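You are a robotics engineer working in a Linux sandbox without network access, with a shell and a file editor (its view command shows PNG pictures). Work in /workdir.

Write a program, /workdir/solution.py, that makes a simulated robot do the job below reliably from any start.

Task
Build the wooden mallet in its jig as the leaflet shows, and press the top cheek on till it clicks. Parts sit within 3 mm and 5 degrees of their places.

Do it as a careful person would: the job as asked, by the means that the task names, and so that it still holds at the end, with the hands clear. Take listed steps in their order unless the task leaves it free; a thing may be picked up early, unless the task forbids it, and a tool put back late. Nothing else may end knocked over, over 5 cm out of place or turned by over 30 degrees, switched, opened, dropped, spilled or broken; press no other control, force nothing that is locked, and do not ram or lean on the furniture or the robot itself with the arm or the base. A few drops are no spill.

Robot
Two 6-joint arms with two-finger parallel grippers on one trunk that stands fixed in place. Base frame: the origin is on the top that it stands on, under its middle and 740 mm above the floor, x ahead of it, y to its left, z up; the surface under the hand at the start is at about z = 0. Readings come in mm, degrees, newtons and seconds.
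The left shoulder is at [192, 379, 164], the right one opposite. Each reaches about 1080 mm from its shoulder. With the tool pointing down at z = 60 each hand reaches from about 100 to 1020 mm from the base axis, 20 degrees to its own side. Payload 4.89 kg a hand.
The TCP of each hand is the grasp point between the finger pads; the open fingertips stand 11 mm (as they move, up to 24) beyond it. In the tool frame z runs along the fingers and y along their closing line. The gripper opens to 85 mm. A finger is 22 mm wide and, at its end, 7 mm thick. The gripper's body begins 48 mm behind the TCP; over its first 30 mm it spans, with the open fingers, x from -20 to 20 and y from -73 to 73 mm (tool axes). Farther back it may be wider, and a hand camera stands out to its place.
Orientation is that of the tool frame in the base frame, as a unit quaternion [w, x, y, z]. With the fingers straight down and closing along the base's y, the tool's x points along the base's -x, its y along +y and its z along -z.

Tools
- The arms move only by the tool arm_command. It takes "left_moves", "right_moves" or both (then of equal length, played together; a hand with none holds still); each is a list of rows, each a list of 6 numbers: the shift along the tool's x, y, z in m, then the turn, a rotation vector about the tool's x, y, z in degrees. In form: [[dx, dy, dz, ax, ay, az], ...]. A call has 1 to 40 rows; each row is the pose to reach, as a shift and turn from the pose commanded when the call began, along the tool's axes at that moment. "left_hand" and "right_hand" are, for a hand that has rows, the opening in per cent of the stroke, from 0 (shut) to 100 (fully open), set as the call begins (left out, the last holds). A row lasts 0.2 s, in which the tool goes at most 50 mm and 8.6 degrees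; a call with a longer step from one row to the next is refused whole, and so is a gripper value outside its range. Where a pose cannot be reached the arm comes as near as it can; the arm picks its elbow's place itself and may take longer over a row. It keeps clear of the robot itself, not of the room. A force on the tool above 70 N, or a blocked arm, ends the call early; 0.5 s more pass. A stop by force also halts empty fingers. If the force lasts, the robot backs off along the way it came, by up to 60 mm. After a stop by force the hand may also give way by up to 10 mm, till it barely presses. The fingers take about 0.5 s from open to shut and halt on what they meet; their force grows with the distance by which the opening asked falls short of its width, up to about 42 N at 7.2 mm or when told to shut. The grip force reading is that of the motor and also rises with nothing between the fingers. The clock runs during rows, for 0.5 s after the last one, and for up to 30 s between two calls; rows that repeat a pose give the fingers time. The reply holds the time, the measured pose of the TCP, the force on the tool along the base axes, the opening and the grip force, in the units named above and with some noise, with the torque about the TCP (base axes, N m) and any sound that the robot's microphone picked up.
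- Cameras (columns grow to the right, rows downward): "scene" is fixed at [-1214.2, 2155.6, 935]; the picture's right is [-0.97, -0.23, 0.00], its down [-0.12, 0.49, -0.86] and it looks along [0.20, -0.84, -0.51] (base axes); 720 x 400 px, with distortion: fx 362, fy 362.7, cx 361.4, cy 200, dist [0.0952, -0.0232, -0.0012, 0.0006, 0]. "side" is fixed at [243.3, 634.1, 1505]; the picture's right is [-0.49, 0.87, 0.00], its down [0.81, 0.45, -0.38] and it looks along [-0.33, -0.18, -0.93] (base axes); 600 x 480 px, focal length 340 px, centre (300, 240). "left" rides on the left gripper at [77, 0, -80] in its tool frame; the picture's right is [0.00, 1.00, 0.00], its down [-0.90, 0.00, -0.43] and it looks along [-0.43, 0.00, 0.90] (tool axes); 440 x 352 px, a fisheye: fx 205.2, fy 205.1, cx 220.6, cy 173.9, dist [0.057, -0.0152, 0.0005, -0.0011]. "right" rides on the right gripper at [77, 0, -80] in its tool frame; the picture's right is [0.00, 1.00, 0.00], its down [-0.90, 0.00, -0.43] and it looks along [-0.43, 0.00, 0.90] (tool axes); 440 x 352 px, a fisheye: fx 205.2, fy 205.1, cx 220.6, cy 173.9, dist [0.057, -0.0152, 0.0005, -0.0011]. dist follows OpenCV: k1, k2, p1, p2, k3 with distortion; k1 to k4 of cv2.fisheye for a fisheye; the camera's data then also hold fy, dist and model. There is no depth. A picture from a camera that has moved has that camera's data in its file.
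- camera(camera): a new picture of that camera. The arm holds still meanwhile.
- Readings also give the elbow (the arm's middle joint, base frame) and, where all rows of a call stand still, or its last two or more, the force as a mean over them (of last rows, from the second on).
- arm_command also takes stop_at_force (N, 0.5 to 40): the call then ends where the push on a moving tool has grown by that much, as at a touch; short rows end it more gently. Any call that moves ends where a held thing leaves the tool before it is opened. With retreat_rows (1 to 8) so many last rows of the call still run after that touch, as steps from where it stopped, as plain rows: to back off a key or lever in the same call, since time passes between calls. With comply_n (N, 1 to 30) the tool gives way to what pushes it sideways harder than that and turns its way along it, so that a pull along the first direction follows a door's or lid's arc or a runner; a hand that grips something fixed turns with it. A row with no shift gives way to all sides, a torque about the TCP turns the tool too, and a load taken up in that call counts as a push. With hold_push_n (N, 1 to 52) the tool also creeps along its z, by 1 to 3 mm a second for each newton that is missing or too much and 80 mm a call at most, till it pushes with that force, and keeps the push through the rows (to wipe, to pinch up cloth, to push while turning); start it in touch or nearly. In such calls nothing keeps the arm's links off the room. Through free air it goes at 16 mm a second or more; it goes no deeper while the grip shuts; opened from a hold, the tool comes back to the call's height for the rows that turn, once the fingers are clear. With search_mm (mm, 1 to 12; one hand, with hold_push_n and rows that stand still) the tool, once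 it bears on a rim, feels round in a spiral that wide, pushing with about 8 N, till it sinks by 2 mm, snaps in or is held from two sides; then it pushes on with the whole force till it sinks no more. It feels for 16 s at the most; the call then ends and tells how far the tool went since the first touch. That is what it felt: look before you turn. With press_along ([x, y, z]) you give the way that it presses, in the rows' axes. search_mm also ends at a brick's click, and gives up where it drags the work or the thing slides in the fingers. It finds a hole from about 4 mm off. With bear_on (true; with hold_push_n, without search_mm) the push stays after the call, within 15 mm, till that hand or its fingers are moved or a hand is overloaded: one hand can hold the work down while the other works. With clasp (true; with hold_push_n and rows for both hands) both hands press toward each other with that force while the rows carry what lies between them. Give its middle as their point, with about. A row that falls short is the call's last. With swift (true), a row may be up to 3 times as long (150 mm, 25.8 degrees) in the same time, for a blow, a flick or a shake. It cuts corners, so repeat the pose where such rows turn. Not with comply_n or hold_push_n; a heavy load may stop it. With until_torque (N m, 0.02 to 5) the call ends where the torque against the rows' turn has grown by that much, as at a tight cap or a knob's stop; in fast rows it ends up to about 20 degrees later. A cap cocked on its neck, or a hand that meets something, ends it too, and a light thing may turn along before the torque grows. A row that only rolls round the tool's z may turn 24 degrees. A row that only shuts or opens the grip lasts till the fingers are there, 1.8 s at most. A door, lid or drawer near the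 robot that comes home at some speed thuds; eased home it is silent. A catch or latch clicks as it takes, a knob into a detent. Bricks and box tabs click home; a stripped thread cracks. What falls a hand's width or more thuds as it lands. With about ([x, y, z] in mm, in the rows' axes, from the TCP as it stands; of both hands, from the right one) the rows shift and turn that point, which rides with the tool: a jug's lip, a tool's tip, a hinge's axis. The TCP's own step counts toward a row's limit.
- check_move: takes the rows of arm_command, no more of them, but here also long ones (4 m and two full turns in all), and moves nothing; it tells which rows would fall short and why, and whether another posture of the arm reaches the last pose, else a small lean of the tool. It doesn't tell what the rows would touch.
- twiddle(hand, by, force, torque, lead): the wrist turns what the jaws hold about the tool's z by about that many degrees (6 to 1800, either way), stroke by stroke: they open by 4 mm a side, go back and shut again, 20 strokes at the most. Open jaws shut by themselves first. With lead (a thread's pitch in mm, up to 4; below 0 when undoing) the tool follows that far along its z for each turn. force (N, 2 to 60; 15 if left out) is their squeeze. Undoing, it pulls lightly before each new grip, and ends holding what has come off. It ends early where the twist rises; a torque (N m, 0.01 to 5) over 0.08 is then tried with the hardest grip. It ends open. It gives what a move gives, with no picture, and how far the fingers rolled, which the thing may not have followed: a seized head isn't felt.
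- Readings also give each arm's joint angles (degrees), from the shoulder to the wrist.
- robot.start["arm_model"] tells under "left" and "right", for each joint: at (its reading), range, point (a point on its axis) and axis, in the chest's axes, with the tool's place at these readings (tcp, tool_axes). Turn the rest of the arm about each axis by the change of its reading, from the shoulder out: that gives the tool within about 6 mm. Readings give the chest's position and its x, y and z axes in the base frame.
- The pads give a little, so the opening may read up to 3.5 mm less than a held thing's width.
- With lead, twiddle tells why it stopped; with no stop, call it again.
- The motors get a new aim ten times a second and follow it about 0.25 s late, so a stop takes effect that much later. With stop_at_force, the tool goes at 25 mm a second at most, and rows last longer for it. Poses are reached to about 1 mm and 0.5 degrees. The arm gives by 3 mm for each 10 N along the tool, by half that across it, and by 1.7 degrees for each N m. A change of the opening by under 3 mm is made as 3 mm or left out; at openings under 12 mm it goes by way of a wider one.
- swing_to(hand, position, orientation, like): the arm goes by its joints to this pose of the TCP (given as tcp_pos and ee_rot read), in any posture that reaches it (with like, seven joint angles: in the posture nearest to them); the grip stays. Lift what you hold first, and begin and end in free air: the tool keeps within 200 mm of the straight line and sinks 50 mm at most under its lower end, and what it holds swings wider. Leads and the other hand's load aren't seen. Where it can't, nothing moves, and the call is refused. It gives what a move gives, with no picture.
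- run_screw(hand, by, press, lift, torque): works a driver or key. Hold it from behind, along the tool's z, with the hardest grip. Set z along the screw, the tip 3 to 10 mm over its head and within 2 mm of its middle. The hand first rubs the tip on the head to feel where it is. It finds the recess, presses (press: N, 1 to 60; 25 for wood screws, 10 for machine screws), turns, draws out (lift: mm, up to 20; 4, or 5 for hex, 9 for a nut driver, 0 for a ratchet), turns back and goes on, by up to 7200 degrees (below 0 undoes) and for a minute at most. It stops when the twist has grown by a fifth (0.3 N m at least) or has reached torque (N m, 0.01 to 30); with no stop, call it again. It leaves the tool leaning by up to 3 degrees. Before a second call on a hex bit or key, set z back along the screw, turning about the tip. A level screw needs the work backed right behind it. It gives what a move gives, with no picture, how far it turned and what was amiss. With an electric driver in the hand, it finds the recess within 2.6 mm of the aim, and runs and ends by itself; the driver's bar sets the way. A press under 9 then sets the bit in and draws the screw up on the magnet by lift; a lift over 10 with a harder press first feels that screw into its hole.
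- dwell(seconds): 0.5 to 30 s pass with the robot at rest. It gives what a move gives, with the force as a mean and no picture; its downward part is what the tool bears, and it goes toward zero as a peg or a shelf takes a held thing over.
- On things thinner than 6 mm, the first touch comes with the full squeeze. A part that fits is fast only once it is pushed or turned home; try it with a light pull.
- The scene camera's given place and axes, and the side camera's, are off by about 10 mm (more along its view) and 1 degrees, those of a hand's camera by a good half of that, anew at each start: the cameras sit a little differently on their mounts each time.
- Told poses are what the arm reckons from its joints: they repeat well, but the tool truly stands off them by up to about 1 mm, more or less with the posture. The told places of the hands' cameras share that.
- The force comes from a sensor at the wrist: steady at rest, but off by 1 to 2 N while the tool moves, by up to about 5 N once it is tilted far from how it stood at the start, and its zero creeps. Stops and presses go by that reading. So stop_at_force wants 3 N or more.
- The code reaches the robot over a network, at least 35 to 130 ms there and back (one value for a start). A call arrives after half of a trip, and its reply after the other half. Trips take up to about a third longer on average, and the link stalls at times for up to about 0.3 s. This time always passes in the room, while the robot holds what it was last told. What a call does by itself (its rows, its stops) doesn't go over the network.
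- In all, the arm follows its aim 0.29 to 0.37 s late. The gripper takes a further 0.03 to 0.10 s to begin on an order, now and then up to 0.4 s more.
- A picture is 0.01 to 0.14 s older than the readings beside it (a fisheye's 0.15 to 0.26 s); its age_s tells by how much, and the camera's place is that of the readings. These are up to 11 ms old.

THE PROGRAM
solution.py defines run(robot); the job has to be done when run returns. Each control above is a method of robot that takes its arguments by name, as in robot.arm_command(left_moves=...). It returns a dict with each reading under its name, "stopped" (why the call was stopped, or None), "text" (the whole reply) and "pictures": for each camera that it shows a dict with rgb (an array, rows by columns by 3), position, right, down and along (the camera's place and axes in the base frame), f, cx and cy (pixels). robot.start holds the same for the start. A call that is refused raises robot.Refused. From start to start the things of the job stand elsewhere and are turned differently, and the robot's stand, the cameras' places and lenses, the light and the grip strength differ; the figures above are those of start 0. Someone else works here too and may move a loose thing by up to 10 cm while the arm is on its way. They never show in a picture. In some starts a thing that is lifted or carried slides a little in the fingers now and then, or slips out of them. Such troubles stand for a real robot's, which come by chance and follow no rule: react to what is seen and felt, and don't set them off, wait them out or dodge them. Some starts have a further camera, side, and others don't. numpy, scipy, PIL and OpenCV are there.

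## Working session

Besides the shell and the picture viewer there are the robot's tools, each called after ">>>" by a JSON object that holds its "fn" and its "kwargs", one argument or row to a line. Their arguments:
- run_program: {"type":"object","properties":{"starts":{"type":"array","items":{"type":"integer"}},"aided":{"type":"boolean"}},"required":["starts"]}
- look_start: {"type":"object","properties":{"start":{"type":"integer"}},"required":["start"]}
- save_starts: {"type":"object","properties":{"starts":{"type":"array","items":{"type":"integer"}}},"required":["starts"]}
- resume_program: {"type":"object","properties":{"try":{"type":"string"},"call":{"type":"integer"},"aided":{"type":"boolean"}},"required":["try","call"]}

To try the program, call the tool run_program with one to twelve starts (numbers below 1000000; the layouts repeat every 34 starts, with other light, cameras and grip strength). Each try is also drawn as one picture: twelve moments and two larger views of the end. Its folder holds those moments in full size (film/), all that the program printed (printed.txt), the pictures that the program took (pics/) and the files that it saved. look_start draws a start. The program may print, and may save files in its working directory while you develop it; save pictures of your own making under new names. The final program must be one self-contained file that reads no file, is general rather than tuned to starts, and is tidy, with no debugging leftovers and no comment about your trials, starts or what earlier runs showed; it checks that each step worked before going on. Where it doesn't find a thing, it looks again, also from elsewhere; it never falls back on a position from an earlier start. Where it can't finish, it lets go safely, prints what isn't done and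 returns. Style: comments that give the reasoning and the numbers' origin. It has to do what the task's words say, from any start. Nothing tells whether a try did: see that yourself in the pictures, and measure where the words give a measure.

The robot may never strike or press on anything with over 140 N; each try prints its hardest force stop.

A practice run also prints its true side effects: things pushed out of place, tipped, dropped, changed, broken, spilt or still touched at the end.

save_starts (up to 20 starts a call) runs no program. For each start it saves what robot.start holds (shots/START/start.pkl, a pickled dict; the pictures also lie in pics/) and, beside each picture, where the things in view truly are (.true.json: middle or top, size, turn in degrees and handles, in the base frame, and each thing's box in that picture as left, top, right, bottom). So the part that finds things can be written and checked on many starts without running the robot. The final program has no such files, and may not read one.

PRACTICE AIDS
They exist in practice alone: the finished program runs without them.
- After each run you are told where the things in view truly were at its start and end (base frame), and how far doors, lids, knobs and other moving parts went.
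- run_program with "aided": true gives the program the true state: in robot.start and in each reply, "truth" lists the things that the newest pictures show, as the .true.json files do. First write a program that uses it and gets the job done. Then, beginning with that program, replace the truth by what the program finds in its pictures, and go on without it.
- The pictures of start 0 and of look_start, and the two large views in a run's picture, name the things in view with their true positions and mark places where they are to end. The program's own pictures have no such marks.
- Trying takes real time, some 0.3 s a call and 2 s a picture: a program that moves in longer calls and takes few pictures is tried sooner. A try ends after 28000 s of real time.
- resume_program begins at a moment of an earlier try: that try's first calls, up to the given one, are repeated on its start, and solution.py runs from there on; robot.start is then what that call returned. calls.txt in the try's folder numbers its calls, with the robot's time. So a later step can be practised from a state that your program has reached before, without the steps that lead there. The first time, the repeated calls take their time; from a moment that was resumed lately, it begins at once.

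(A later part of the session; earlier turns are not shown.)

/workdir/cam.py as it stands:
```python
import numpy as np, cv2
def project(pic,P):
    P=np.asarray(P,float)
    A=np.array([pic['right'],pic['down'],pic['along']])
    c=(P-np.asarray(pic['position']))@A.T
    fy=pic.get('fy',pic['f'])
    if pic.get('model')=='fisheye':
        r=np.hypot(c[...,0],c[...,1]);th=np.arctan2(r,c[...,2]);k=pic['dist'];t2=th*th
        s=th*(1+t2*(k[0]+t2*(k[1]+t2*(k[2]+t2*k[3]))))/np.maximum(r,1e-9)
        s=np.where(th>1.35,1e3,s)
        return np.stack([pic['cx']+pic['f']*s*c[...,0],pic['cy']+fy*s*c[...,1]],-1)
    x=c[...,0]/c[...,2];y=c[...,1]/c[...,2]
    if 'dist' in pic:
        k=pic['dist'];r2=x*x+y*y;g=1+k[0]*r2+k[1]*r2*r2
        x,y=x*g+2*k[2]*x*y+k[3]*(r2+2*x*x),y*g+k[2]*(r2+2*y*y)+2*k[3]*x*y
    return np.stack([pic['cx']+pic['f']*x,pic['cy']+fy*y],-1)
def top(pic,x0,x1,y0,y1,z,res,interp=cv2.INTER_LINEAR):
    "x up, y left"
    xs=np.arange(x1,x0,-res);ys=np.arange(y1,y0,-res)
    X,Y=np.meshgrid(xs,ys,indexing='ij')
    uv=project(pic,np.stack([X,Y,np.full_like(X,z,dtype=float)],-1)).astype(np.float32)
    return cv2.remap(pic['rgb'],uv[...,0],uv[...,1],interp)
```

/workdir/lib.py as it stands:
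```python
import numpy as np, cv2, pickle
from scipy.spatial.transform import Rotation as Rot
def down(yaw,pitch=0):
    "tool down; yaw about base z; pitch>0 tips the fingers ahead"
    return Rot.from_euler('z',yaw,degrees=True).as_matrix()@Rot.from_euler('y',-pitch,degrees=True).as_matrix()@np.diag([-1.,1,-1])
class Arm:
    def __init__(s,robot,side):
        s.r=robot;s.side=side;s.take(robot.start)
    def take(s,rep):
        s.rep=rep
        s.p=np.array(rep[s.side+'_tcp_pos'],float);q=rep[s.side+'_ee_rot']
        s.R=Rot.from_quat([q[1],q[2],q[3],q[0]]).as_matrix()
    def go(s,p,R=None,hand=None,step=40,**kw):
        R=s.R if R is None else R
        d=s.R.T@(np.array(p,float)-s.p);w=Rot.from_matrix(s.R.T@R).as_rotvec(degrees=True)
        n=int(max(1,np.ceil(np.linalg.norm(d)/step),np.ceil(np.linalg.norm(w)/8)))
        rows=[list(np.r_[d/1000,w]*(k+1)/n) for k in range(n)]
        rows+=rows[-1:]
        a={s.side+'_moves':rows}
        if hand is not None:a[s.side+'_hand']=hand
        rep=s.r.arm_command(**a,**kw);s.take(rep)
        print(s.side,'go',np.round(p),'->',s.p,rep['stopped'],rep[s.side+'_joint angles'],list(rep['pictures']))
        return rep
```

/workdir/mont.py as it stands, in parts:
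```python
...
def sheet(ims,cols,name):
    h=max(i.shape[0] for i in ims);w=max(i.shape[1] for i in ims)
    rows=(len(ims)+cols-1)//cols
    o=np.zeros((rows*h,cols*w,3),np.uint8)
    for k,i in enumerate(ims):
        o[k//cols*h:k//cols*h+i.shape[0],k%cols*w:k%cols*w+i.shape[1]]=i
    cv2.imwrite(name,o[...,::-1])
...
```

```bash
cd /workdir; cat runs/$(ls runs | tail -1)/printed.txt | cut -c1-700
```

```text
left go [380 520 330] -> [379.7 519.4 330.2] None [-40.8, -25.8, 0.0, 112.1, 86.4, 90.0, -40.8] []
left go [350 450 150] -> [350.  450.2 150.4] None [-33.3, -29.0, 0.0, 140.5, 111.5, 90.0, -33.3] []
{'stopped': None, 'text': "left hand would fall short: row 1 (row 1: the arm would meet the robot's body; short by 71.0 mm and 0.0 degrees; no clear posture reaches the last pose from here; it does with the tool turned by [0.0, 30.0, 0.0] degrees about the base axes)", 'left hand would fall short': "row 1 (row 1: the arm would meet the robot's body; short by 71.0 mm and 0.0 degrees; no clear posture reaches the last pose from here; it does with the tool turned by [0.0, 30.0, 0.0] degrees about the base axes)", 'pictures': {}}
yaw 0 pitch 0 x 290 left hand would fall short: row 5 (row 5: the arm would meet the robot's body; short by 32.0 mm and 0.0 degrees; no clear posture reaches the last pose from here; it does with the tool turned by [-11.0, 11.0, 0.0] degrees about the base axes)
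yaw 0 pitch 0 x 270 left hand would fall short: row 4, 5 (row 4: the arm would meet the robot's body; short by 20.0 mm and 0.0 degrees; another posture of the arm reaches the last pose)
yaw 0 pitch 0 x 250 left hand would fall short: row 3, 4, 5 (row 3: the arm would meet the robot's body; short by 10.0 mm and 0.0 degrees; another posture of the arm reaches the last pose)
yaw 0 pitch 0 x 230 left hand would fall short: row 3, 4, 5 (row 3: the arm would meet the robot's body; short by 30.0 mm and 0.0 degrees; no clear posture reaches the last pose from here; it does with the tool turned by [-21.0, 21.0, 0.0] degrees about the base axes)
yaw 0 pitch 0 x 210 left hand would fall short: row 3, 4, 5 (row 3: the arm would meet the robot's body; short by 50.0 mm and 0.0 degrees; no clear posture reaches the last pose from here; it does with the tool turned by [-21.0, 21.0, 0.0] degrees about the base axes)
yaw 90 pitch 0 x 290 left hand would fall short: row 5 (row 5: the arm would meet the robot's body; short by 32.0 mm and 0.0 degrees; no clear posture reaches the last pose from here; it does with the tool turned by [-11.0, 11.0, 0.0] degrees about the base axes)
yaw 90 pitch 0 x 270 left hand would fall short: row 4, 5 (row 4: the arm would meet the robot's body; short by 20.0 mm and 0.0 degrees; another posture of the arm reaches the last pose)
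yaw 90 pitch 0 x 250 left hand would fall short: row 3, 4, 5 (row 3: the arm would meet the robot's body; short by 10.0 mm and 0.0 degrees; another posture of the arm reaches the last pose)
yaw 90 pitch 0 x 230 left hand would fall short: row 3, 4, 5 (row 3: the arm would meet the robot's body; short by 30.0 mm and 0.0 degrees; no clear posture reaches the last pose from here; it does with the tool turned by [-21.0, 21.0, 0.0] degrees about the base axes)
yaw 90 pitch 0 x 210 left hand would fall short: row 3, 4, 5 (row 3: the arm would meet the robot's body; short by 50.0 mm and 0.0 degrees; no clear posture reaches the last pose from here)
yaw -90 pitch 0 x 290 left hand would fall short: row 5 (row 5: the arm would meet the robot's body; short by 32.0 mm and 0.0 degrees; no clear posture reaches the last pose from here; it does with the tool turned by [0.0, 15.0, 0.0] degrees about the base axes)
yaw -90 pitch 0 x 270 left hand would fall short: row 4, 5 (row 4: the arm would meet the robot's body; short by 20.0 mm and 0.0 degrees; another posture of the arm reaches the last pose)
yaw -90 pitch 0 x 250 left hand would fall short: row 3, 4, 5 (row 3: the arm would meet the robot's body; short by 10.0 mm and 0.0 degrees; another posture of the arm reaches the last pose)
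yaw -90 pitch 0 x 230 left hand would fall short: row 3, 4, 5 (row 3: the arm would meet the robot's body; short by 30.0 mm and 0.0 degrees; no clear posture reaches the last pose from here; it does with the tool turned by [0.0, 30.0, 0.0] degrees about the base axes)
yaw -90 pitch 0 x 210 left hand would fall short: row 3, 4, 5 (row 3: the arm would meet the robot's body; short by 50.0 mm and 0.0 degrees; no clear posture reaches the last pose from here)
yaw 170 pitch 0 x 290 left hand would fall short: row 5 (row 5: the arm would meet the robot's body; short by 32.0 mm and 0.0 degrees; no clear posture reaches the last pose from here; it does with the tool turned by [15.0, -3.0, 0.0] degrees about the base axes)
yaw 170 pitch 0 x 270 left hand would fall short: row 4, 5 (row 4: the arm would meet the robot's body; short by 20.0 mm and 0.0 degrees; another posture of the arm reaches the last pose)
yaw 170 pitch 0 x 250 left hand would fall short: row 3, 4, 5 (row 3: the arm would meet the robot's body; short by 10.0 mm and 0.0 degrees; another posture of the arm reaches the last pose)
yaw 170 pitch 0 x 230 left hand would fall short: row 3, 4, 5 (row 3: the arm would meet the robot's body; short by 30.0 mm and 0.0 degrees; no clear posture reaches the last pose from here; it does with the tool turned by [12.0, 9.0, 0.0] degrees about the base axes)
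yaw 170 pitch 0 x 210 left hand would fall short: row 3, 4, 5 (row 3: the arm would meet the robot's body; short by 51.0 mm and 0.0 degrees; no clear posture reaches the last pose from here; it does with the tool turned by [12.0, 9.0, 0.0] degrees about the base axes)
yaw 0 pitch -10 x 250 left hand would fall short: row 5 (row 5: the arm would meet the robot's body; short by 19.0 mm and 0.0 degrees; no clear posture reaches the last pose from here; it does with the tool turned by [-15.0, 0.0, 3.0] degrees about the base axes)
yaw 0 pitch -10 x 230 left hand would fall short: row 4, 5 (row 4: the arm would meet the robot's body; short by 27.0 mm and 0.0 degrees; no clear posture reaches the last pose from here; it does with the tool turned by [-10.0, 11.0, 2.0] degrees about the base axes)
yaw 0 pitch -10 x 210 left hand would fall short: row 3, 4, 5 (row 3: the arm would meet the robot's body; short by 23.0 mm and 0.0 degrees; no clear posture reaches the last pose from here; it does with the tool turned by [-10.0, 11.0, 2.0] degrees about the base axes)
yaw 0 pitch -10 x 190 left hand would fall short: row 3, 4, 5 (row 3: the arm would meet the robot's body; short by 43.0 mm and 0.0 degrees; no clear posture reaches the last pose from here; it does with the tool turned by [-21.0, 21.0, 4.0] degrees about the base axes)
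yaw 0 pitch -20 x 250 every row is in reach
yaw 0 pitch -20 x 230 every row is in reach
yaw 0 pitch -20 x 210 left hand would fall short: row 3, 5 (row 3: the arm would meet the robot's body; short by 4.0 mm and 0.0 degrees; no clear posture reaches the last pose from here; it does with the tool turned by [-14.0, 0.0, 5.0] degrees about the base axes)
yaw 0 pitch -20 x 190 left hand would fall short: row 3, 4, 5 (row 3: the arm would meet the robot's body; short by 25.0 mm and 0.0 degrees; no clear posture reaches the last pose from here; it does with the tool turned by [-10.0, 11.0, 4.0] degrees about the base axes)
left go [350 700 250] -> [350.1 700.6 248.6] None [-63.3, -13.6, 0.0, 116.2, 102.3, 90.1, -63.4] []
R y 300 right hand would fall short: row 2, 3 (row 2: the arm would meet the other arm; short by 55.0 mm and 0.0 degrees; no clear posture reaches the last pose from here; it does with the tool turned by [21.0, 21.0, 0.0] degrees about the base axes)
R y 400 right hand would fall short: row 2, 3 (row 2: the arm would meet the other arm; short by 159.0 mm and 0.0 degrees; no clear posture reaches the last pose from here)
R y 450 right hand would fall short: row 2, 3 (row 2: the arm would meet the other arm; short by 209.0 mm and 0.0 degrees; no clear posture reaches the last pose from here)
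R y 480 right hand would fall short: row 2, 3 (row 2: the arm would meet the other arm; short by 240.0 mm and 0.0 degrees; no clear posture reaches the last pose from here)
R y 500 right hand would fall short: row 2, 3 (row 2: the arm would meet the other arm; short by 259.0 mm and 0.0 degrees; no clear posture reaches the last pose from here)
R y 550 right hand would fall short: row 2, 3 (row 2: the arm would meet the other arm; short by 310.0 mm and 0.0 degrees; no clear posture reaches the last pose from here)
R p (79, 270) right hand would fall short: row 2, 3 (row 2: the arm would meet the other arm; short by 86.0 mm and 0.0 degrees; no clear posture reaches the last pose from here; it does with the tool turned by [21.0, 21.0, 0.0] degrees about the base axes)
R p (102, 252) right hand would fall short: row 2, 3 (row 2: the arm would meet the other arm; short by 67.0 mm and 0.0 degrees; no clear posture reaches the last pose from here; it does with the tool turned by [11.0, 11.0, 0.0] degrees about the base axes)
R p (84, 223) every row is in reach
```

```bash
cd /workdir; cat > kin.py <<'E'
import numpy as np
from scipy.spatial.transform import Rotation as Rot
Z=np.array([0,0,1.])
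def ik(side,p,R):
    m=np.array([1,-1. if side=='left' else 1,1])
    B=np.array([60,-420,164.])
    p=np.asarray(p,float)*m;t=R[:,2]*m;tx=R[:,0]*m
    w3=p-242*t;v=w3-B;r=np.hypot(v[0],v[1])
    if r<136:return None
    a=np.arctan2(v[1],v[0])-np.arcsin(134/r)
    a=(a+np.pi)%(2*np.pi)-np.pi
    e=np.array([np.cos(a),np.sin(a),0]);n=np.array([-e[1],e[0],0])
    d=np.cross(t,n);d/=np.linalg.norm(d)
    w2=w3-100*d;w1=w2-127*n
    h=(w1-B)@e;z=(w1-B)[2];c=(h*h+z*z-425**2-392**2)/(2*425*392)
    if abs(c)>=1:return None
    q4=np.arccos(c);q2=np.arctan2(h,z)-np.arctan2(392*np.sin(q4),425+392*c)
    phi=np.arctan2(-d[2],d@e)
    q7=np.arctan2(np.cross(-d,tx)@t,-d@tx)
    q=np.degrees([a,q2,0,q4,q2+q4-phi,np.arccos(t@n),q7])
    u=np.sin(q2)*e+np.cos(q2)*Z;E=B+7*n+425*u;f=(w1-E)/392
    S=B+138*n
    caps={'base':(B-164*Z,B+20*Z,60),'sh':(B+38*n,B+158*n,60),'up':(S,S+400*u,50),'elb':(E+20*n,E+140*n,55),'fore':(E+10*f,E+390*f,38),
     'w1':(w1-20*n,w1+120*n,40),'w2':(w2-10*d,w2+110*d,40),'w3':(w3-20*t,w3+100*t,40),'grip':(w3+100*t,w3+190*t,42),'fing':(w3+190*t,w3+250*t,15),'cam':(p+77*tx-80*t,p+77*tx-110*t,20)}
    return q,{k:(a*m,b*m,r) for k,(a,b,r) in caps.items()}
def segdist(c1,c2):
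    a=np.linspace(c1[0],c1[1],25);d=c2[1]-c2[0]
    s=np.clip((a-c2[0])@d/(d@d),0,1)
    return np.linalg.norm(a-c2[0]-s[:,None]*d,axis=1).min()-c1[2]-c2[2]
E
cat lib.py kin.py > solution.py; cat >> solution.py <<'E'
import re
def chk(A,way):
    rows=[]
    for p,R in way:
        rows.append(list(np.r_[A.R.T@(np.array(p,float)-A.p)/1000,Rot.from_matrix(A.R.T@R).as_rotvec(degrees=True)]))
    try:
        r=A.r.check_move(**{A.side+'_moves':rows})
    except A.r.Refused as e:
        return 'REFUSED '+str(e)
    return r['text']
def run(robot):
    L=Arm(robot,'left');Rr=Arm(robot,'right')
    rng=np.random.default_rng(0)
    out=[]
    for b,home in ((0,[400,420,330]),(-45,[330,150,330]),(45,[300,660,330]),(90,[60,760,330])):
        L.go([400,520,330],down(0))
        if b==90: L.go([300,700,330],down(45))
        L.go(home,down(b+20))
        print(ik('left',L.p,L.R)[0])
        k=0
        while k<110:
            a=np.radians(b+rng.uniform(-22,22));r=rng.uniform(140,290);z=rng.uniform(15,130)
            o=np.array([np.cos(a),np.sin(a),0]);p=np.array([60,420,z])+r*o
            R=down(b+20+rng.uniform(-130,130),-rng.choice([0,15,25,35]))
            s=ik('left',p,R)
            if s is None or s[0][3]>164:continue
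            k+=1
            t=chk(L,[(p+o*130+Z*100,R),(p,R)])
            out.append((p,R,t))
    pickle.dump(out,open('out.pkl','wb'))
E
```

```text
(no output)
```

>>> {"fn": "run_program", "kwargs": {
  "starts": [0]
}}

```text
start 0: the program ran to its end; ended at 56 s after 449 calls; force stops 0; side effects: none; picture: runs/005_start0/film.png
truly, at the start (base frame, mm): pegged mallet cheek middle [215.0, 729.0, 25.0], turned -34.0 degrees; mallet core block middle [373.0, 687.0, 10.0], turned -104.0 degrees; mallet core block middle [428.0, 239.0, 10.0], turned -117.0 degrees; mallet handle middle [441.0, 454.0, 9.0], turned -81.0 degrees; smooth mallet cheek middle [181.0, 176.0, 10.0], turned 1.0 degrees; new sanding sleeve middle [260.0, 75.0, 38.0], turned -90.0 degrees; spindle knob middle [290.0, -245.0, 166.0], turned -90.0 degrees; drum washer middle [290.0, -245.0, 149.0], turned -90.0 degrees; sander leaflet middle [599.0, -245.0, 133.0], turned -90.0 degrees; worn sanding sleeve middle [290.0, -245.0, 106.0], turned -90.0 degrees; spindle sanding machine middle [291.0, -245.0, 85.0], turned -90.0 degrees; mallet leaflet middle [601.0, 365.0, 133.0], turned -90.0 degrees
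truly, at the end (base frame, mm): pegged mallet cheek middle [215.0, 729.0, 25.0], turned -34.0 degrees; mallet core block middle [373.0, 687.0, 10.0], turned -104.0 degrees; mallet core block middle [428.0, 239.0, 10.0], turned -117.0 degrees; mallet handle middle [441.0, 454.0, 9.0], turned -81.0 degrees; smooth mallet cheek middle [181.0, 176.0, 10.0], turned 1.0 degrees; new sanding sleeve middle [260.0, 75.0, 38.0], turned -90.0 degrees; spindle knob middle [290.0, -245.0, 166.0], turned -90.0 degrees; drum washer middle [290.0, -245.0, 149.0], turned -90.0 degrees; sander leaflet middle [599.0, -245.0, 133.0], turned -90.0 degrees; worn sanding sleeve middle [290.0, -245.0, 106.0], turned -90.0 degrees; spindle sanding machine middle [291.0, -245.0, 85.0], turned -90.0 degrees; mallet leaflet middle [601.0, 365.0, 133.0], turned -90.0 degrees
left go [400 520 330] -> [399.8 519.8 330.5] None [-38.6, -22.8, 0.0, 110.4, 87.7, 90.0, -38.6] []
left go [400 420 330] -> [400.1 420.3 329.7] None [-23.3, -24.9, 0.0, 111.6, 86.7, 89.9, -3.3] []
[-23.3405949  -24.88973485   0.         111.64028238  86.72414825
  89.88852031  -3.30475164]
left go [400 520 330] -> [399.7 520.2 330.2] None [-38.6, -22.6, 0.0, 110.3, 87.6, 90.0, -38.4] []
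left go [330 150 330] -> [328.6 149.5 330.3] None [24.7, -18.5, 0.0, 107.7, 89.1, 90.1, -0.6] []
[ 24.68142234 -18.43166965   0.         107.65137319  89.08365874
  90.08804327  -0.50037436]
left go [400 520 330] -> [400.3 520.7 329.1] None [-38.9, -22.7, 0.0, 110.5, 87.9, 89.7, -39.0] []
left go [300 660 330] -> [300.3 659.8 330.7] None [-67.8, -24.8, 0.0, 111.4, 86.5, 90.4, -3.0] []
[-67.88946805 -24.77328219   0.         111.40056414  86.48027299
  90.38620718  -3.05207268]
left go [400 520 330] -> [400.3 520.3 329.8] None [-38.7, -22.6, 0.0, 110.3, 87.7, 89.9, -38.4] []
left go [300 700 330] -> [300.  700.  330.2] None [-70.8, -20.7, 0.0, 109.2, 88.9, 89.9, -25.8] []
left go [ 60 760 330] -> [ 60.1 760.4 329.9] None [-113.3, -24.8, 0.0, 111.5, 86.6, 89.8, -3.4] []
[-113.33376939  -24.80085904    0.          111.53521712   86.59937375
   89.78223942   -3.38377246]
```

```bash
cd /workdir; python3 - <<'E'
import pickle,glob,re,collections
from kin import *
o=pickle.load(open(sorted(glob.glob('runs/*/out.pkl'))[-1],'rb'))
rows=[]
for p,R,t in o:
    q,c=ik('left',p,R)
    ok=t.startswith('every')
    if not ok and not t.startswith('left hand would fall short: row 2'): print('skip',t[:120]);continue
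    D={(a,b):segdist(c[a],c[b]) for a in('w1','w2','w3','grip','fing','cam') for b in('base','sh','up')}
    D.update({(a,'fore'):segdist(c[a],c['fore']) for a in('grip','cam')})
    D['fore','base']=segdist(c['fore'],c['base']);D['fore','sh']=segdist(c['fore'],c['sh'])
    rows.append((ok,q,D,t))
print(len(rows),sum(r[0] for r in rows))
for k in rows[0][2]:
    print(k,round(min(r[2][k] for r in rows if r[0])),end='; ')
lim={k:min(r[2][k] for r in rows if r[0]) for k in rows[0][2]}
print('max elbow ok',max(r[1][3] for r in rows if r[0]))
for ok,q,D,t in rows:
    k=min(D,key=D.get)
    if (not ok and D[k]>10) or (ok and D[k]<25): print(ok,k,round(D[k]),q.round(),t[35:110])
E
```

```text
skip left hand would fall short: row 1 (row 1: the arm would meet the other arm; short by 24.0 mm and 5.0 degrees; another po
skip left hand would fall short: row 1, 2 (row 1: the arm would meet the other arm; short by 29.0 mm and 15.0 degrees; anothe
skip left hand would fall short: row 1 (row 1: the arm would meet the other arm; short by 16.0 mm and 4.0 degrees; another po
437 271
('w1', 'base') 35; ('w1', 'sh') 50; ('w1', 'up') 49; ('w2', 'base') 86; ('w2', 'sh') 44; ('w2', 'up') 40; ('w3', 'base') 84; ('w3', 'sh') 50; ('w3', 'up') 62; ('grip', 'base') 56; ('grip', 'sh') 25; ('grip', 'up') 35; ('fing', 'base') 67; ('fing', 'sh') 43; ('fing', 'up') 54; ('cam', 'base') 32; ('cam', 'sh') 2; ('cam', 'up') 17; ('grip', 'fore') 68; ('cam', 'fore') 43; ('fore', 'base') 37; ('fore', 'sh') 56; max elbow ok 159.3041996681826
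False ('w1', 'base') 17 [ -49.  -65.    0.  161.  107.  100. -138.] row 2: the arm would meet the robot's body; short by 36.0 mm and 0.0 degree
False ('w1', 'base') 14 [ -13.  -52.    0.  162.  123.  123. -112.] row 2: the arm would meet the robot's body; short by 26.0 mm and 0.0 degree
False ('w1', 'base') 19 [-53. -39.   0. 161. 123.  90.  45.] row 2: the arm would meet the robot's body; short by 18.0 mm and 0.0 degree
False ('grip', 'sh') 29 [-59. -54.   0. 159. 100.  65.  79.] row 2: the arm would meet the robot's body; short by 14.0 mm and 0.0 degree
False ('w1', 'base') 10 [-58. -25.   0. 163. 138.  90.  33.] row 2: the arm would meet the robot's body; short by 26.0 mm and 0.0 degree
True ('cam', 'sh') 9 [-63. -41.   0. 154. 100.  82.  32.] 
False ('grip', 'sh') 14 [-53. -41.   0. 151.  84.  66.  40.] row 2: the arm would meet the robot's body; short by 33.0 mm and 0.0 degree
False ('grip', 'sh') 37 [-90. -35.   0. 158. 101.  62.  50.] row 2: the arm would meet the robot's body; short by 10.0 mm and 0.0 degree
False ('grip', 'sh') 44 [-78. -38.   0. 149.  92.  72.  43.] row 2: the arm would meet the robot's body; short by 10.0 mm and 0.0 degree
False ('grip', 'sh') 26 [-44. -47.   0. 157.  97.  68.  58.] row 2: the arm would meet the robot's body; short by 22.0 mm and 0.0 degree
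False ('grip', 'sh') 46 [-46. -54.   0. 150.  97.  90.  85.] row 2: the arm would meet the robot's body; short by 15.0 mm and 0.0 degree
False ('w1', 'base') 26 [-15. -31.   0. 161. 129.  90. 129.] row 2: the arm would meet the robot's body; short by 10.0 mm and 0.0 degree
False ('w1', 'base') 25 [-22. -20.   0. 161. 139. 105. -81.] row 2: the arm would meet the robot's body; short by 14.0 mm and 0.0 degree
True ('cam', 'sh') 14 [-56. -33.   0. 158. 105.  76.  33.] 
False ('w1', 'base') 28 [ -21.  -14.    0.  161.  152.  115. -101.] row 2: the arm would meet the robot's body; short by 12.0 mm and 0.0 degree
True ('cam', 'sh') 6 [-54. -32.   0. 149.  92.  85.  10.] 
True ('cam', 'sh') 15 [-45. -35.   0. 150. 100.  90.  -1.] 
True ('cam', 'sh') 21 [-45. -15.   0. 149.  99.  93.  -5.] 
False ('w1', 'base') 19 [-35. -35.   0. 162. 126.  90.  58.] row 2: the arm would meet the robot's body; short by 18.0 mm and 0.0 degree
False ('cam', 'sh') 11 [-56. -34.   0. 152. 103.  93. -12.] row 2: the arm would meet the robot's body; short by 5.0 mm and 0.0 degrees
True ('cam', 'sh') 10 [ 10. -33.   0. 147.  89.  89.   3.] 
False ('grip', 'sh') 18 [-10. -61.   0. 153.  92.  90. -94.] row 2: the arm would meet the robot's body; short by 40.0 mm and 0.0 degree
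True ('cam', 'sh') 20 [ 15. -32.   0. 156. 111.  98. -30.] 
False ('grip', 'sh') 55 [  8. -51.   0. 150.  99.  90.  77.] row 2: the arm would meet the robot's body; short by 9.0 mm and 0.0 degrees
False ('w1', 'base') 19 [ 10. -51.   0. 161. 109.  75.  88.] row 2: the arm would meet the robot's body; short by 23.0 mm and 0.0 degree
True ('cam', 'sh') 17 [-15. -26.   0. 146.  86.  82.  12.] 
False ('grip', 'sh') 39 [-13. -44.   0. 158.  99.  58.  64.] row 2: the arm would meet the robot's body; short by 5.0 mm and 0.0 degrees
False ('w1', 'base') 13 [  30.  -45.    0.  162.  131.  111. -124.] row 2: the arm would meet the robot's body; short by 26.0 mm and 0.0 degree
False ('grip', 'sh') 35 [  -6.  -54.    0.  158.  104.   90. -155.] row 2: the arm would meet the robot's body; short by 8.0 mm and 0.0 degrees
False ('cam', 'sh') 22 [ 10. -57.   0. 158. 101.  90.  61.] row 2: the arm would meet the robot's body; short by 28.0 mm and 0.0 degree
False ('cam', 'sh') 22 [ 31. -29.   0. 160. 119.  99. -37.] row 2: the arm would meet the robot's body; short by 6.0 mm and 0.0 degrees
False ('grip', 'sh') 53 [-10. -51.   0. 152. 102.  90. -96.] row 2: the arm would meet the robot's body; short by 10.0 mm and 0.0 degree
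False ('grip', 'sh') 28 [-111.  -58.    0.  155.   97.   90. -101.] row 2: the arm would meet the robot's body; short by 33.0 mm and 0.0 degree
False ('w1', 'base') 28 [ -80.  -19.    0.  161.  150.  103. -124.] row 2: the arm would meet the robot's body; short by 10.0 mm and 0.0 degree
False ('w1', 'base') 21 [-82. -26.   0. 161. 136.  90.  18.] row 2: the arm would meet the robot's body; short by 17.0 mm and 0.0 degree
False ('grip', 'sh') 13 [-115.  -48.    0.  151.   81.   62.   49.] row 2: the arm would meet the robot's body; short by 29.0 mm and 0.0 degree
False ('grip', 'sh') 21 [-93. -55.   0. 152.  92. 104. -70.] row 2: the arm would meet the robot's body; short by 37.0 mm and 0.0 degree
False ('w1', 'base') 12 [ -76.  -35.    0.  162.  145.  108. -135.] row 2: the arm would meet the robot's body; short by 24.0 mm and 0.0 degree
False ('cam', 'sh') 20 [-73. -58.   0. 157.  99.  90. -68.] row 2: the arm would meet the robot's body; short by 26.0 mm and 0.0 degree
False ('grip', 'sh') 30 [-109.  -57.    0.  153.   96.   90.   76.] row 2: the arm would meet the robot's body; short by 31.0 mm and 0.0 degree
False ('w1', 'base') 28 [-65. -19.   0. 161. 142.  90.  74.] row 2: the arm would meet the robot's body; short by 12.0 mm and 0.0 degree
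False ('w1', 'base') 21 [-86. -28.   0. 161. 134.  90.   3.] row 2: the arm would meet the robot's body; short by 17.0 mm and 0.0 degree
False ('grip', 'sh') 31 [-109.  -55.    0.  157.  102.   90. -147.] row 2: the arm would meet the robot's body; short by 8.0 mm and 0.0 degrees
False ('w1', 'base') 29 [-25. -15.   0. 161. 146. 125. -89.] row 2: the arm would meet the robot's body; short by 12.0 mm and 0.0 degree
False ('grip', 'sh') 32 [-103.  -55.    0.  158.  103.   90. -154.] row 2: the arm would meet the robot's body; short by 9.0 mm and 0.0 degrees
False ('cam', 'sh') 13 [-90. -40.   0. 149.  87.  78.  26.] row 2: the arm would meet the robot's body; short by 24.0 mm and 0.0 degree
False ('grip', 'sh') 33 [-103.  -55.    0.  156.  100.   90.   66.] row 2: the arm would meet the robot's body; short by 26.0 mm and 0.0 degree
True ('cam', 'sh') 6 [-97. -32.   0. 150.  94.  83.  16.] 
True ('cam', 'sh') 5 [-124.  -26.    0.  147.   86.   85.    7.] 
False ('w1', 'base') 36 [ -57.  -22.    0.  159.  137.   90. -110.] row 2: the arm would meet the robot's body; short by 4.0 mm and 0.0 degrees
False ('grip', 'sh') 51 [-108.  -50.    0.  155.  105.   90.  -99.] row 2: the arm would meet the robot's body; short by 10.0 mm and 0.0 degree
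False ('grip', 'sh') 27 [-103.  -59.    0.  152.   93.   90. -119.] row 2: the arm would meet the robot's body; short by 29.0 mm and 0.0 degree
True ('cam', 'sh') 24 [-71. -34.   0. 153. 106.  98. -30.] 
False ('grip', 'sh') 29 [-87. -52.   0. 151.  89.  67.  65.] row 2: the arm would meet the robot's body; short by 19.0 mm and 0.0 degree
False ('w1', 'base') 12 [-86. -31.   0. 163. 131.  90.  73.] row 2: the arm would meet the robot's body; short by 23.0 mm and 0.0 degree
True ('cam', 'sh') 17 [-111.  -23.    0.  155.  109.  100.  -22.] 
False ('grip', 'sh') 14 [-136.  -31.    0.  144.   78.   93.   -5.] row 2: the arm would meet the robot's body; short by 9.0 mm and 0.0 degrees
True ('cam', 'sh') 7 [-132.  -25.    0.  147.   87.   87.    4.] 
True ('cam', 'sh') 13 [-136.  -43.    0.  147.   89.   87.   12.] 
False ('grip', 'sh') 32 [-150.  -54.    0.  159.  105.   90. -163.] row 2: the arm would meet the robot's body; short by 12.0 mm and 0.0 degree
False ('grip', 'sh') 14 [-104.  -69.    0.  161.  101.  103. -124.] row 2: the arm would meet the robot's body; short by 26.0 mm and 0.0 degree
False ('grip', 'sh') 25 [-156.  -41.    0.  147.   84.   76.   32.] row 2: the arm would meet the robot's body; short by 22.0 mm and 0.0 degree
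False ('w2', 'up') 33 [ -95.    5.    0.  160.  175.  124. -107.] row 2: the arm would meet the robot's body; short by 5.0 mm and 0.0 degrees
False ('w1', 'base') 47 [-145.  -48.    0.  157.  109.   90.  -94.] row 2: the arm would meet the robot's body; short by 5.0 mm and 0.0 degrees
False ('w1', 'base') 30 [-160.  -26.    0.  160.  127.   76.   64.] row 2: the arm would meet the robot's body; short by 8.0 mm and 0.0 degrees
False ('w1', 'base') 50 [-171.  -19.    0.  158.  113.   65.   41.] row 2: joint 1 at its end (1 is at the shoulder); short by 7.0 mm and 0.0 d
False ('w1', 'base') 30 [-110.  -24.    0.  160.  121.  111.  -54.] row 2: the arm would meet the robot's body; short by 8.0 mm and 0.0 degrees
False ('w1', 'base') 24 [-107.  -42.    0.  161.  117.  105.  -83.] row 2: the arm would meet the robot's body; short by 13.0 mm and 0.0 degree
True ('cam', 'sh') 2 [-128.  -41.    0.  153.   99.   97.  -28.] 
False ('w1', 'base') 26 [-131.  -48.    0.  160.  119.  103. -118.] row 2: the arm would meet the robot's body; short by 12.0 mm and 0.0 degree
False ('cam', 'sh') 15 [-143.  -30.    0.  162.  120.   99.  -37.] row 2: the arm would meet the robot's body; short by 18.0 mm and 0.0 degree
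True ('cam', 'sh') 13 [-147.  -17.    0.  152.  101.   80.   15.] 
False ('cam', 'sh') 13 [-111.  -43.    0.  158.  115.   90.   21.] row 2: the arm would meet the robot's body; short by 13.0 mm and 0.0 degree
False ('w1', 'base') 10 [-148.  -29.    0.  163.  134.   90.    4.] row 2: the arm would meet the robot's body; short by 26.0 mm and 0.0 degree
False ('w1', 'base') 15 [-138.  -20.    0.  163.  145.   75.   96.] row 2: the arm would meet the robot's body; short by 24.0 mm and 0.0 degree
```

```bash
cd /workdir; python3 - <<'E'
import pickle,glob,re,collections,itertools
from kin import *
o=pickle.load(open('runs/005_start0/out.pkl','rb'))
rows=[]
for p,R,t in o:
    q,c=ik('left',p,R)
    ok=t.startswith('every')
    if not ok and not t.startswith("left hand would fall short: row 2 (row 2: the arm would meet the robot's"): continue
    rows.append((ok,q,c,p,R))
ok=np.array([r[0] for r in rows])
def dd(f): return np.array([min(segdist(f(r),r[2][b]) for b in('sh','up','base')) for r in rows])
base=np.minimum.reduce([dd(lambda r:r[2][k]) for k in('w1','w2','w3')])
best=[]
G={(w,z):dd(lambda r:(r[3]+r[4]@[0,-w,-z],r[3]+r[4]@[0,w,-z],22)) for w in(40,50,55,60) for z in(45,65,85)}
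Cc={(x,z):dd(lambda r:(r[3]+r[4]@[x,0,-z],r[3]+r[4]@[x-30,0,-z-5],15)) for x in(60,70,77) for z in(80,90,100)}
g0=dd(lambda r:r[2]['grip'])
for g in G:
  for c in Cc:
    for m1 in (30,35,40):
     for m2 in (10,15,20,25,30,35,40):
      for m3 in (0,10,15,20,25,30):
        pred=(base>m1)&(G[g]>m2)&(Cc[c]>m3)&(g0>20)
        best.append((3*(pred&~ok).sum()+(~pred&ok).sum(),(pred&~ok).sum(),(~pred&ok).sum(),g,c,m1,m2,m3))
best.sort();print(*best[:6],sep='\n')
E
```

```text
(np.int64(10), np.int64(1), np.int64(7), (40, 65), (77, 100), 35, 40, 25)
(np.int64(11), np.int64(0), np.int64(11), (40, 65), (77, 100), 40, 40, 25)
(np.int64(12), np.int64(1), np.int64(9), (40, 65), (77, 90), 35, 40, 20)
(np.int64(13), np.int64(0), np.int64(13), (40, 65), (77, 90), 40, 40, 20)
(np.int64(13), np.int64(2), np.int64(7), (40, 65), (70, 100), 35, 40, 30)
(np.int64(14), np.int64(1), np.int64(11), (40, 65), (70, 100), 40, 40, 30)
```

```bash
cd /workdir; cat >> kin.py <<'E'
def clear(side,p,R):
    s=ik(side,p,R)
    if s is None:return -99
    q,c=s
    if abs(q[6])>172 or abs(q[0])>168 or q[3]<10:return -99
    f=lambda x:min(segdist(x,c[b]) for b in('sh','up','base'))
    return min(min(f(c[k]) for k in('w1','w2','w3'))-40,f((p+R@[0,-40,-65],p+R@[0,40,-65],22))-40,f((p+R@[77,0,-100],p+R@[47,0,-105],15))-25,f(c['grip'])-20)
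E
cat lib.py kin.py > solution.py; cat >> solution.py <<'E'
def leaf_ok(p,R):
    q,c=ik('left',p,R)
    for k in('w1','w2','w3','grip','fing','cam'):
        a,b,r=c[k]
        if k in('grip','fing'):r=75
        for x in (a,b):
            if 100<x[1]<630 and x[2]<330 and (500+0.5*x[2]-x[0])*0.89<r+5:return False
    return True
def run(robot):
    L=Arm(robot,'left');Rr=Arm(robot,'right')
    out=[]
    Rr.go([400,-100,330],down(0))
    def hop(p,R):
        q=ik('left',L.p,L.R)[0];q2=ik('left',p,R)[0]
        L.go([L.p[0],L.p[1],max(L.p[2],160)])
        mid=np.array([380,(L.p[1]+p[1])/2,230])
        if abs(q[6]-q2[6])>100 or abs(L.p[1]-p[1])>150:
            L.go(mid,down(0))
            L.go(mid,Rot.from_rotvec(Rot.from_matrix(R@down(0).T).as_rotvec()/2).as_matrix()@down(0))
        L.go([p[0],p[1],max(p[2],160)],R)
        L.go(p,R)
    for name,c,D,zmin in (('peg',[215,729,25],150,85),('blockA',[373,687,19],125,50),('head',[270,550,15],170,70),('jig',[270,435,12],270,70),('saddle',[270,300,35],140,80),('hw',[422,560,19],150,55),('hm',[441,454,19],230,55),('hn',[460,340,19],150,55),('blockB',[428,239,19],125,50),('smooth',[181,176,19],160,100)):
        n=0
        for yaw in (-110,-55,0,55,110,150):
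          for pitch in (-25,0):
            R=down(yaw,pitch)
            ax=R@np.array([-0.3,0,0.954])
            p=np.array(c)-D*ax-R@[77,0,-80]
            if p[2]<zmin: p=p-ax*(zmin-p[2])/-ax[2]
            if clear('left',p,R)<0 or not leaf_ok(p,R):continue
            if pitch==0 and name not in('peg','head','jig','blockA'):continue
            hop(p,R)
            r=robot.camera(camera='left');out.append((name,r['pictures']['left'],L.rep));n+=1
        print('VIEWS',name,n)
    pickle.dump(out,open('out.pkl','wb'))
    hop(np.array([380,800,60]),down(0))
    for w in (100,80,68,50,35,20,0):
        L.go([380,800,35],down(0),hand=w)
        r=L.go([380,800,0],step=4,stop_at_force=4)
        print('TOUCH',w,r['left_width'],r['left_tcp_pos'],r['left_contact_force'],r['stopped'])
        r=robot.dwell(seconds=0.5)
        print('TOUCH  ',r['left_tcp_pos'],r['left_contact_force'])
    print(r['text'])
    L.go([380,800,100])
E
```

```text
(no output)
```

>>> {"fn": "run_program", "kwargs": {
  "starts": [0]
}}

```text
start 0: the program ran to its end; ended at 411 s after 296 calls; force stops 0; side effects: none; picture: runs/006_start0/film.png
truly, at the start (base frame, mm): pegged mallet cheek middle [215.0, 729.0, 25.0], turned -34.0 degrees; mallet core block middle [373.0, 687.0, 10.0], turned -104.0 degrees; mallet core block middle [428.0, 239.0, 10.0], turned -117.0 degrees; mallet handle middle [441.0, 454.0, 9.0], turned -81.0 degrees; smooth mallet cheek middle [181.0, 176.0, 10.0], turned 1.0 degrees; new sanding sleeve middle [260.0, 75.0, 38.0], turned -90.0 degrees; spindle knob middle [290.0, -245.0, 166.0], turned -90.0 degrees; drum washer middle [290.0, -245.0, 149.0], turned -90.0 degrees; sander leaflet middle [599.0, -245.0, 133.0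], turned -90.0 degrees; worn sanding sleeve middle [290.0, -245.0, 106.0], turned -90.0 degrees; spindle sanding machine middle [291.0, -245.0, 85.0], turned -90.0 degrees; mallet leaflet middle [601.0, 365.0, 133.0], turned -90.0 degrees
truly, at the end (base frame, mm): pegged mallet cheek middle [215.0, 729.0, 25.0], turned -34.0 degrees; mallet core block middle [373.0, 687.0, 10.0], turned -104.0 degrees; mallet core block middle [428.0, 239.0, 10.0], turned -117.0 degrees; mallet handle middle [441.0, 454.0, 9.0], turned -81.0 degrees; smooth mallet cheek middle [181.0, 176.0, 10.0], turned 1.0 degrees; spindle knob middle [290.0, -245.0, 166.0], turned -90.0 degrees; drum washer middle [290.0, -245.0, 149.0], turned -90.0 degrees; worn sanding sleeve middle [290.0, -245.0, 106.0], turned -90.0 degrees; spindle sanding machine middle [291.0, -245.0, 85.0], turned -90.0 degrees; sander leaflet middle [599.0, -245.0, 133.0], turned -90.0 degrees; new sanding sleeve middle [260.0, 75.0, 38.0], turned -90.0 degrees
hanged by as much as was asked; the commanded pose now lies on the row's line, as far along as the tool got [-65.5, 17.8, 0.0, 122.8, 140.6, 90.1, -65.1] []
TOUCH 35 29.0 [380.1, 799.8, 23.9] [-0.4, -0.4, 1.0] stopped in row 5 (left hand): the force on the tool changed by as much as was asked; the commanded pose now lies on the row's line, as far along as the tool got
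TOUCH   [380.1, 799.8, 23.9] [-0.2, -0.3, 0.3]
left go [380 800  35] -> [380.3 799.8  34.5] None [-65.5, 16.5, 0.0, 122.4, 138.8, 90.1, -65.5] []
left go [380 800   0] -> [379.7 799.8  24.5] stopped in row 5 (left hand): the force on the tool changed by as much as was asked; the commanded pose now lies on the row's line, as far along as the tool got [-65.6, 17.6, 0.0, 122.9, 140.5, 90.1, -65.6] []
TOUCH 20 17.2 [379.7, 799.8, 24.5] [0.0, -0.2, 1.0] stopped in row 5 (left hand): the force on the tool changed by as much as was asked; the commanded pose now lies on the row's line, as far along as the tool got
TOUCH   [379.7, 799.8, 24.5] [0.2, -0.2, 0.4]
left go [380 800  35] -> [380.3 800.   34.6] None [-65.4, 16.5, 0.0, 122.3, 138.8, 90.1, -65.5] []
left go [380 800   0] -> [379.7 800.2  24.2] stopped in row 5 (left hand): the force on the tool changed by as much as was asked; the commanded pose now lies on the row's line, as far along as the tool got [-65.5, 17.7, 0.0, 122.8, 140.6, 90.1, -65.6] []
TOUCH 0 0.0 [379.7, 800.2, 24.2] [0.1, 0.0, 0.8] stopped in row 5 (left hand): the force on the tool changed by as much as was asked; the commanded pose now lies on the row's line, as far along as the tool got
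TOUCH   [379.7, 800.2, 24.2] [0.4, 0.1, 0.5]
t: 409.2
left_tcp_pos: [379.7, 800.2, 24.2]
left_ee_rot: [-0.001, 0.001, 1.0, 0.001]
left_contact_force: [0.4, 0.1, 0.5]
left_mean force: [0.09, -0.2, 0.44]
left_wrist_torque: [-0.02, 0.04, 0.02]
left_width: 0.0
left_grasp_force: 30.8
left_joint angles: [-65.5, 17.7, 0.0, 122.8, 140.6, 90.1, -65.6]
left_elbow: [119.9, 535.1, 568.9]
right_tcp_pos: [399.4, -99.8, 330.0]
right_ee_rot: [0.0, 0.0, 1.0, 0.0]
right_contact_force: [-0.1, -0.1, -0.1]
right_mean force: [-0.22, -0.03, 0.05]
right_wrist_torque: [0.03, -0.02, -0.03]
right_width: 85.1
right_grasp_force: 0.0
right_joint angles: [26.6, -6.1, 0.0, 98.2, 92.2, 90.0, 26.6]
right_elbow: [17.0, -434.2, 587.0]
chest position: [0.1, 0.1, 163.9]
chest axes: [[1.0, 0.0, 0.0], [0.0, 1.0, 0.0], [0.0, 0.0, 1.0]]
left go [380 800 100] -> [379.6 800.1  99.9] None [-65.7, 9.4, 0.0, 118.6, 127.9, 89.8, -65.8] []
```

```bash
cd /workdir; grep -E "VIEWS|TOUCH" runs/006_start0/printed.txt | cut -c1-70; python3 - <<'E'
import pickle,cv2,numpy as np
from cam import *;from mont import sheet
o=pickle.load(open('runs/006_start0/out.pkl','rb'))
ims=[];seen={}
for k,(n,p,r) in enumerate(o):
    seen[n]=seen.get(n,0)+1
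    if seen[n] in(2,3) or (n=='peg' and seen[n]<6):
        im=p['rgb'].copy();cv2.putText(im,f'{k}{n}',(5,20),0,.6,(255,255,0),2);ims.append(im)
sheet(ims[:16],4,'m1.png')
E
```

```text
VIEWS peg 11
VIEWS blockA 12
VIEWS head 9
VIEWS jig 11
VIEWS saddle 4
VIEWS hw 3
VIEWS hm 5
VIEWS hn 1
VIEWS blockB 2
VIEWS smooth 3
TOUCH 100 85.1 [380.1, 800.3, 11.1] [-0.3, 0.2, 1.6] stopped in row 8 
TOUCH   [380.2, 800.3, 11.1] [-0.1, -0.3, 0.7]
TOUCH 80 68.3 [380.8, 800.2, 17.0] [0.0, 0.4, 0.6] stopped in row 7 (l
TOUCH   [380.8, 800.1, 17.0] [0.1, 0.2, 0.2]
TOUCH 68 58.4 [379.8, 800.2, 20.0] [0.0, -0.8, 1.4] stopped in row 6 (
TOUCH   [379.8, 800.2, 20.0] [0.0, -0.7, 0.9]
TOUCH 50 42.2 [380.2, 800.4, 22.4] [-0.4, -0.2, 0.8] stopped in row 5 
TOUCH   [380.2, 800.5, 22.4] [0.0, -0.3, 0.2]
TOUCH 35 29.0 [380.1, 799.8, 23.9] [-0.4, -0.4, 1.0] stopped in row 5 
TOUCH   [380.1, 799.8, 23.9] [-0.2, -0.3, 0.3]
TOUCH 20 17.2 [379.7, 799.8, 24.5] [0.0, -0.2, 1.0] stopped in row 5 (
TOUCH   [379.7, 799.8, 24.5] [0.2, -0.2, 0.4]
TOUCH 0 0.0 [379.7, 800.2, 24.2] [0.1, 0.0, 0.8] stopped in row 5 (lef
TOUCH   [379.7, 800.2, 24.2] [0.4, 0.1, 0.5]
```

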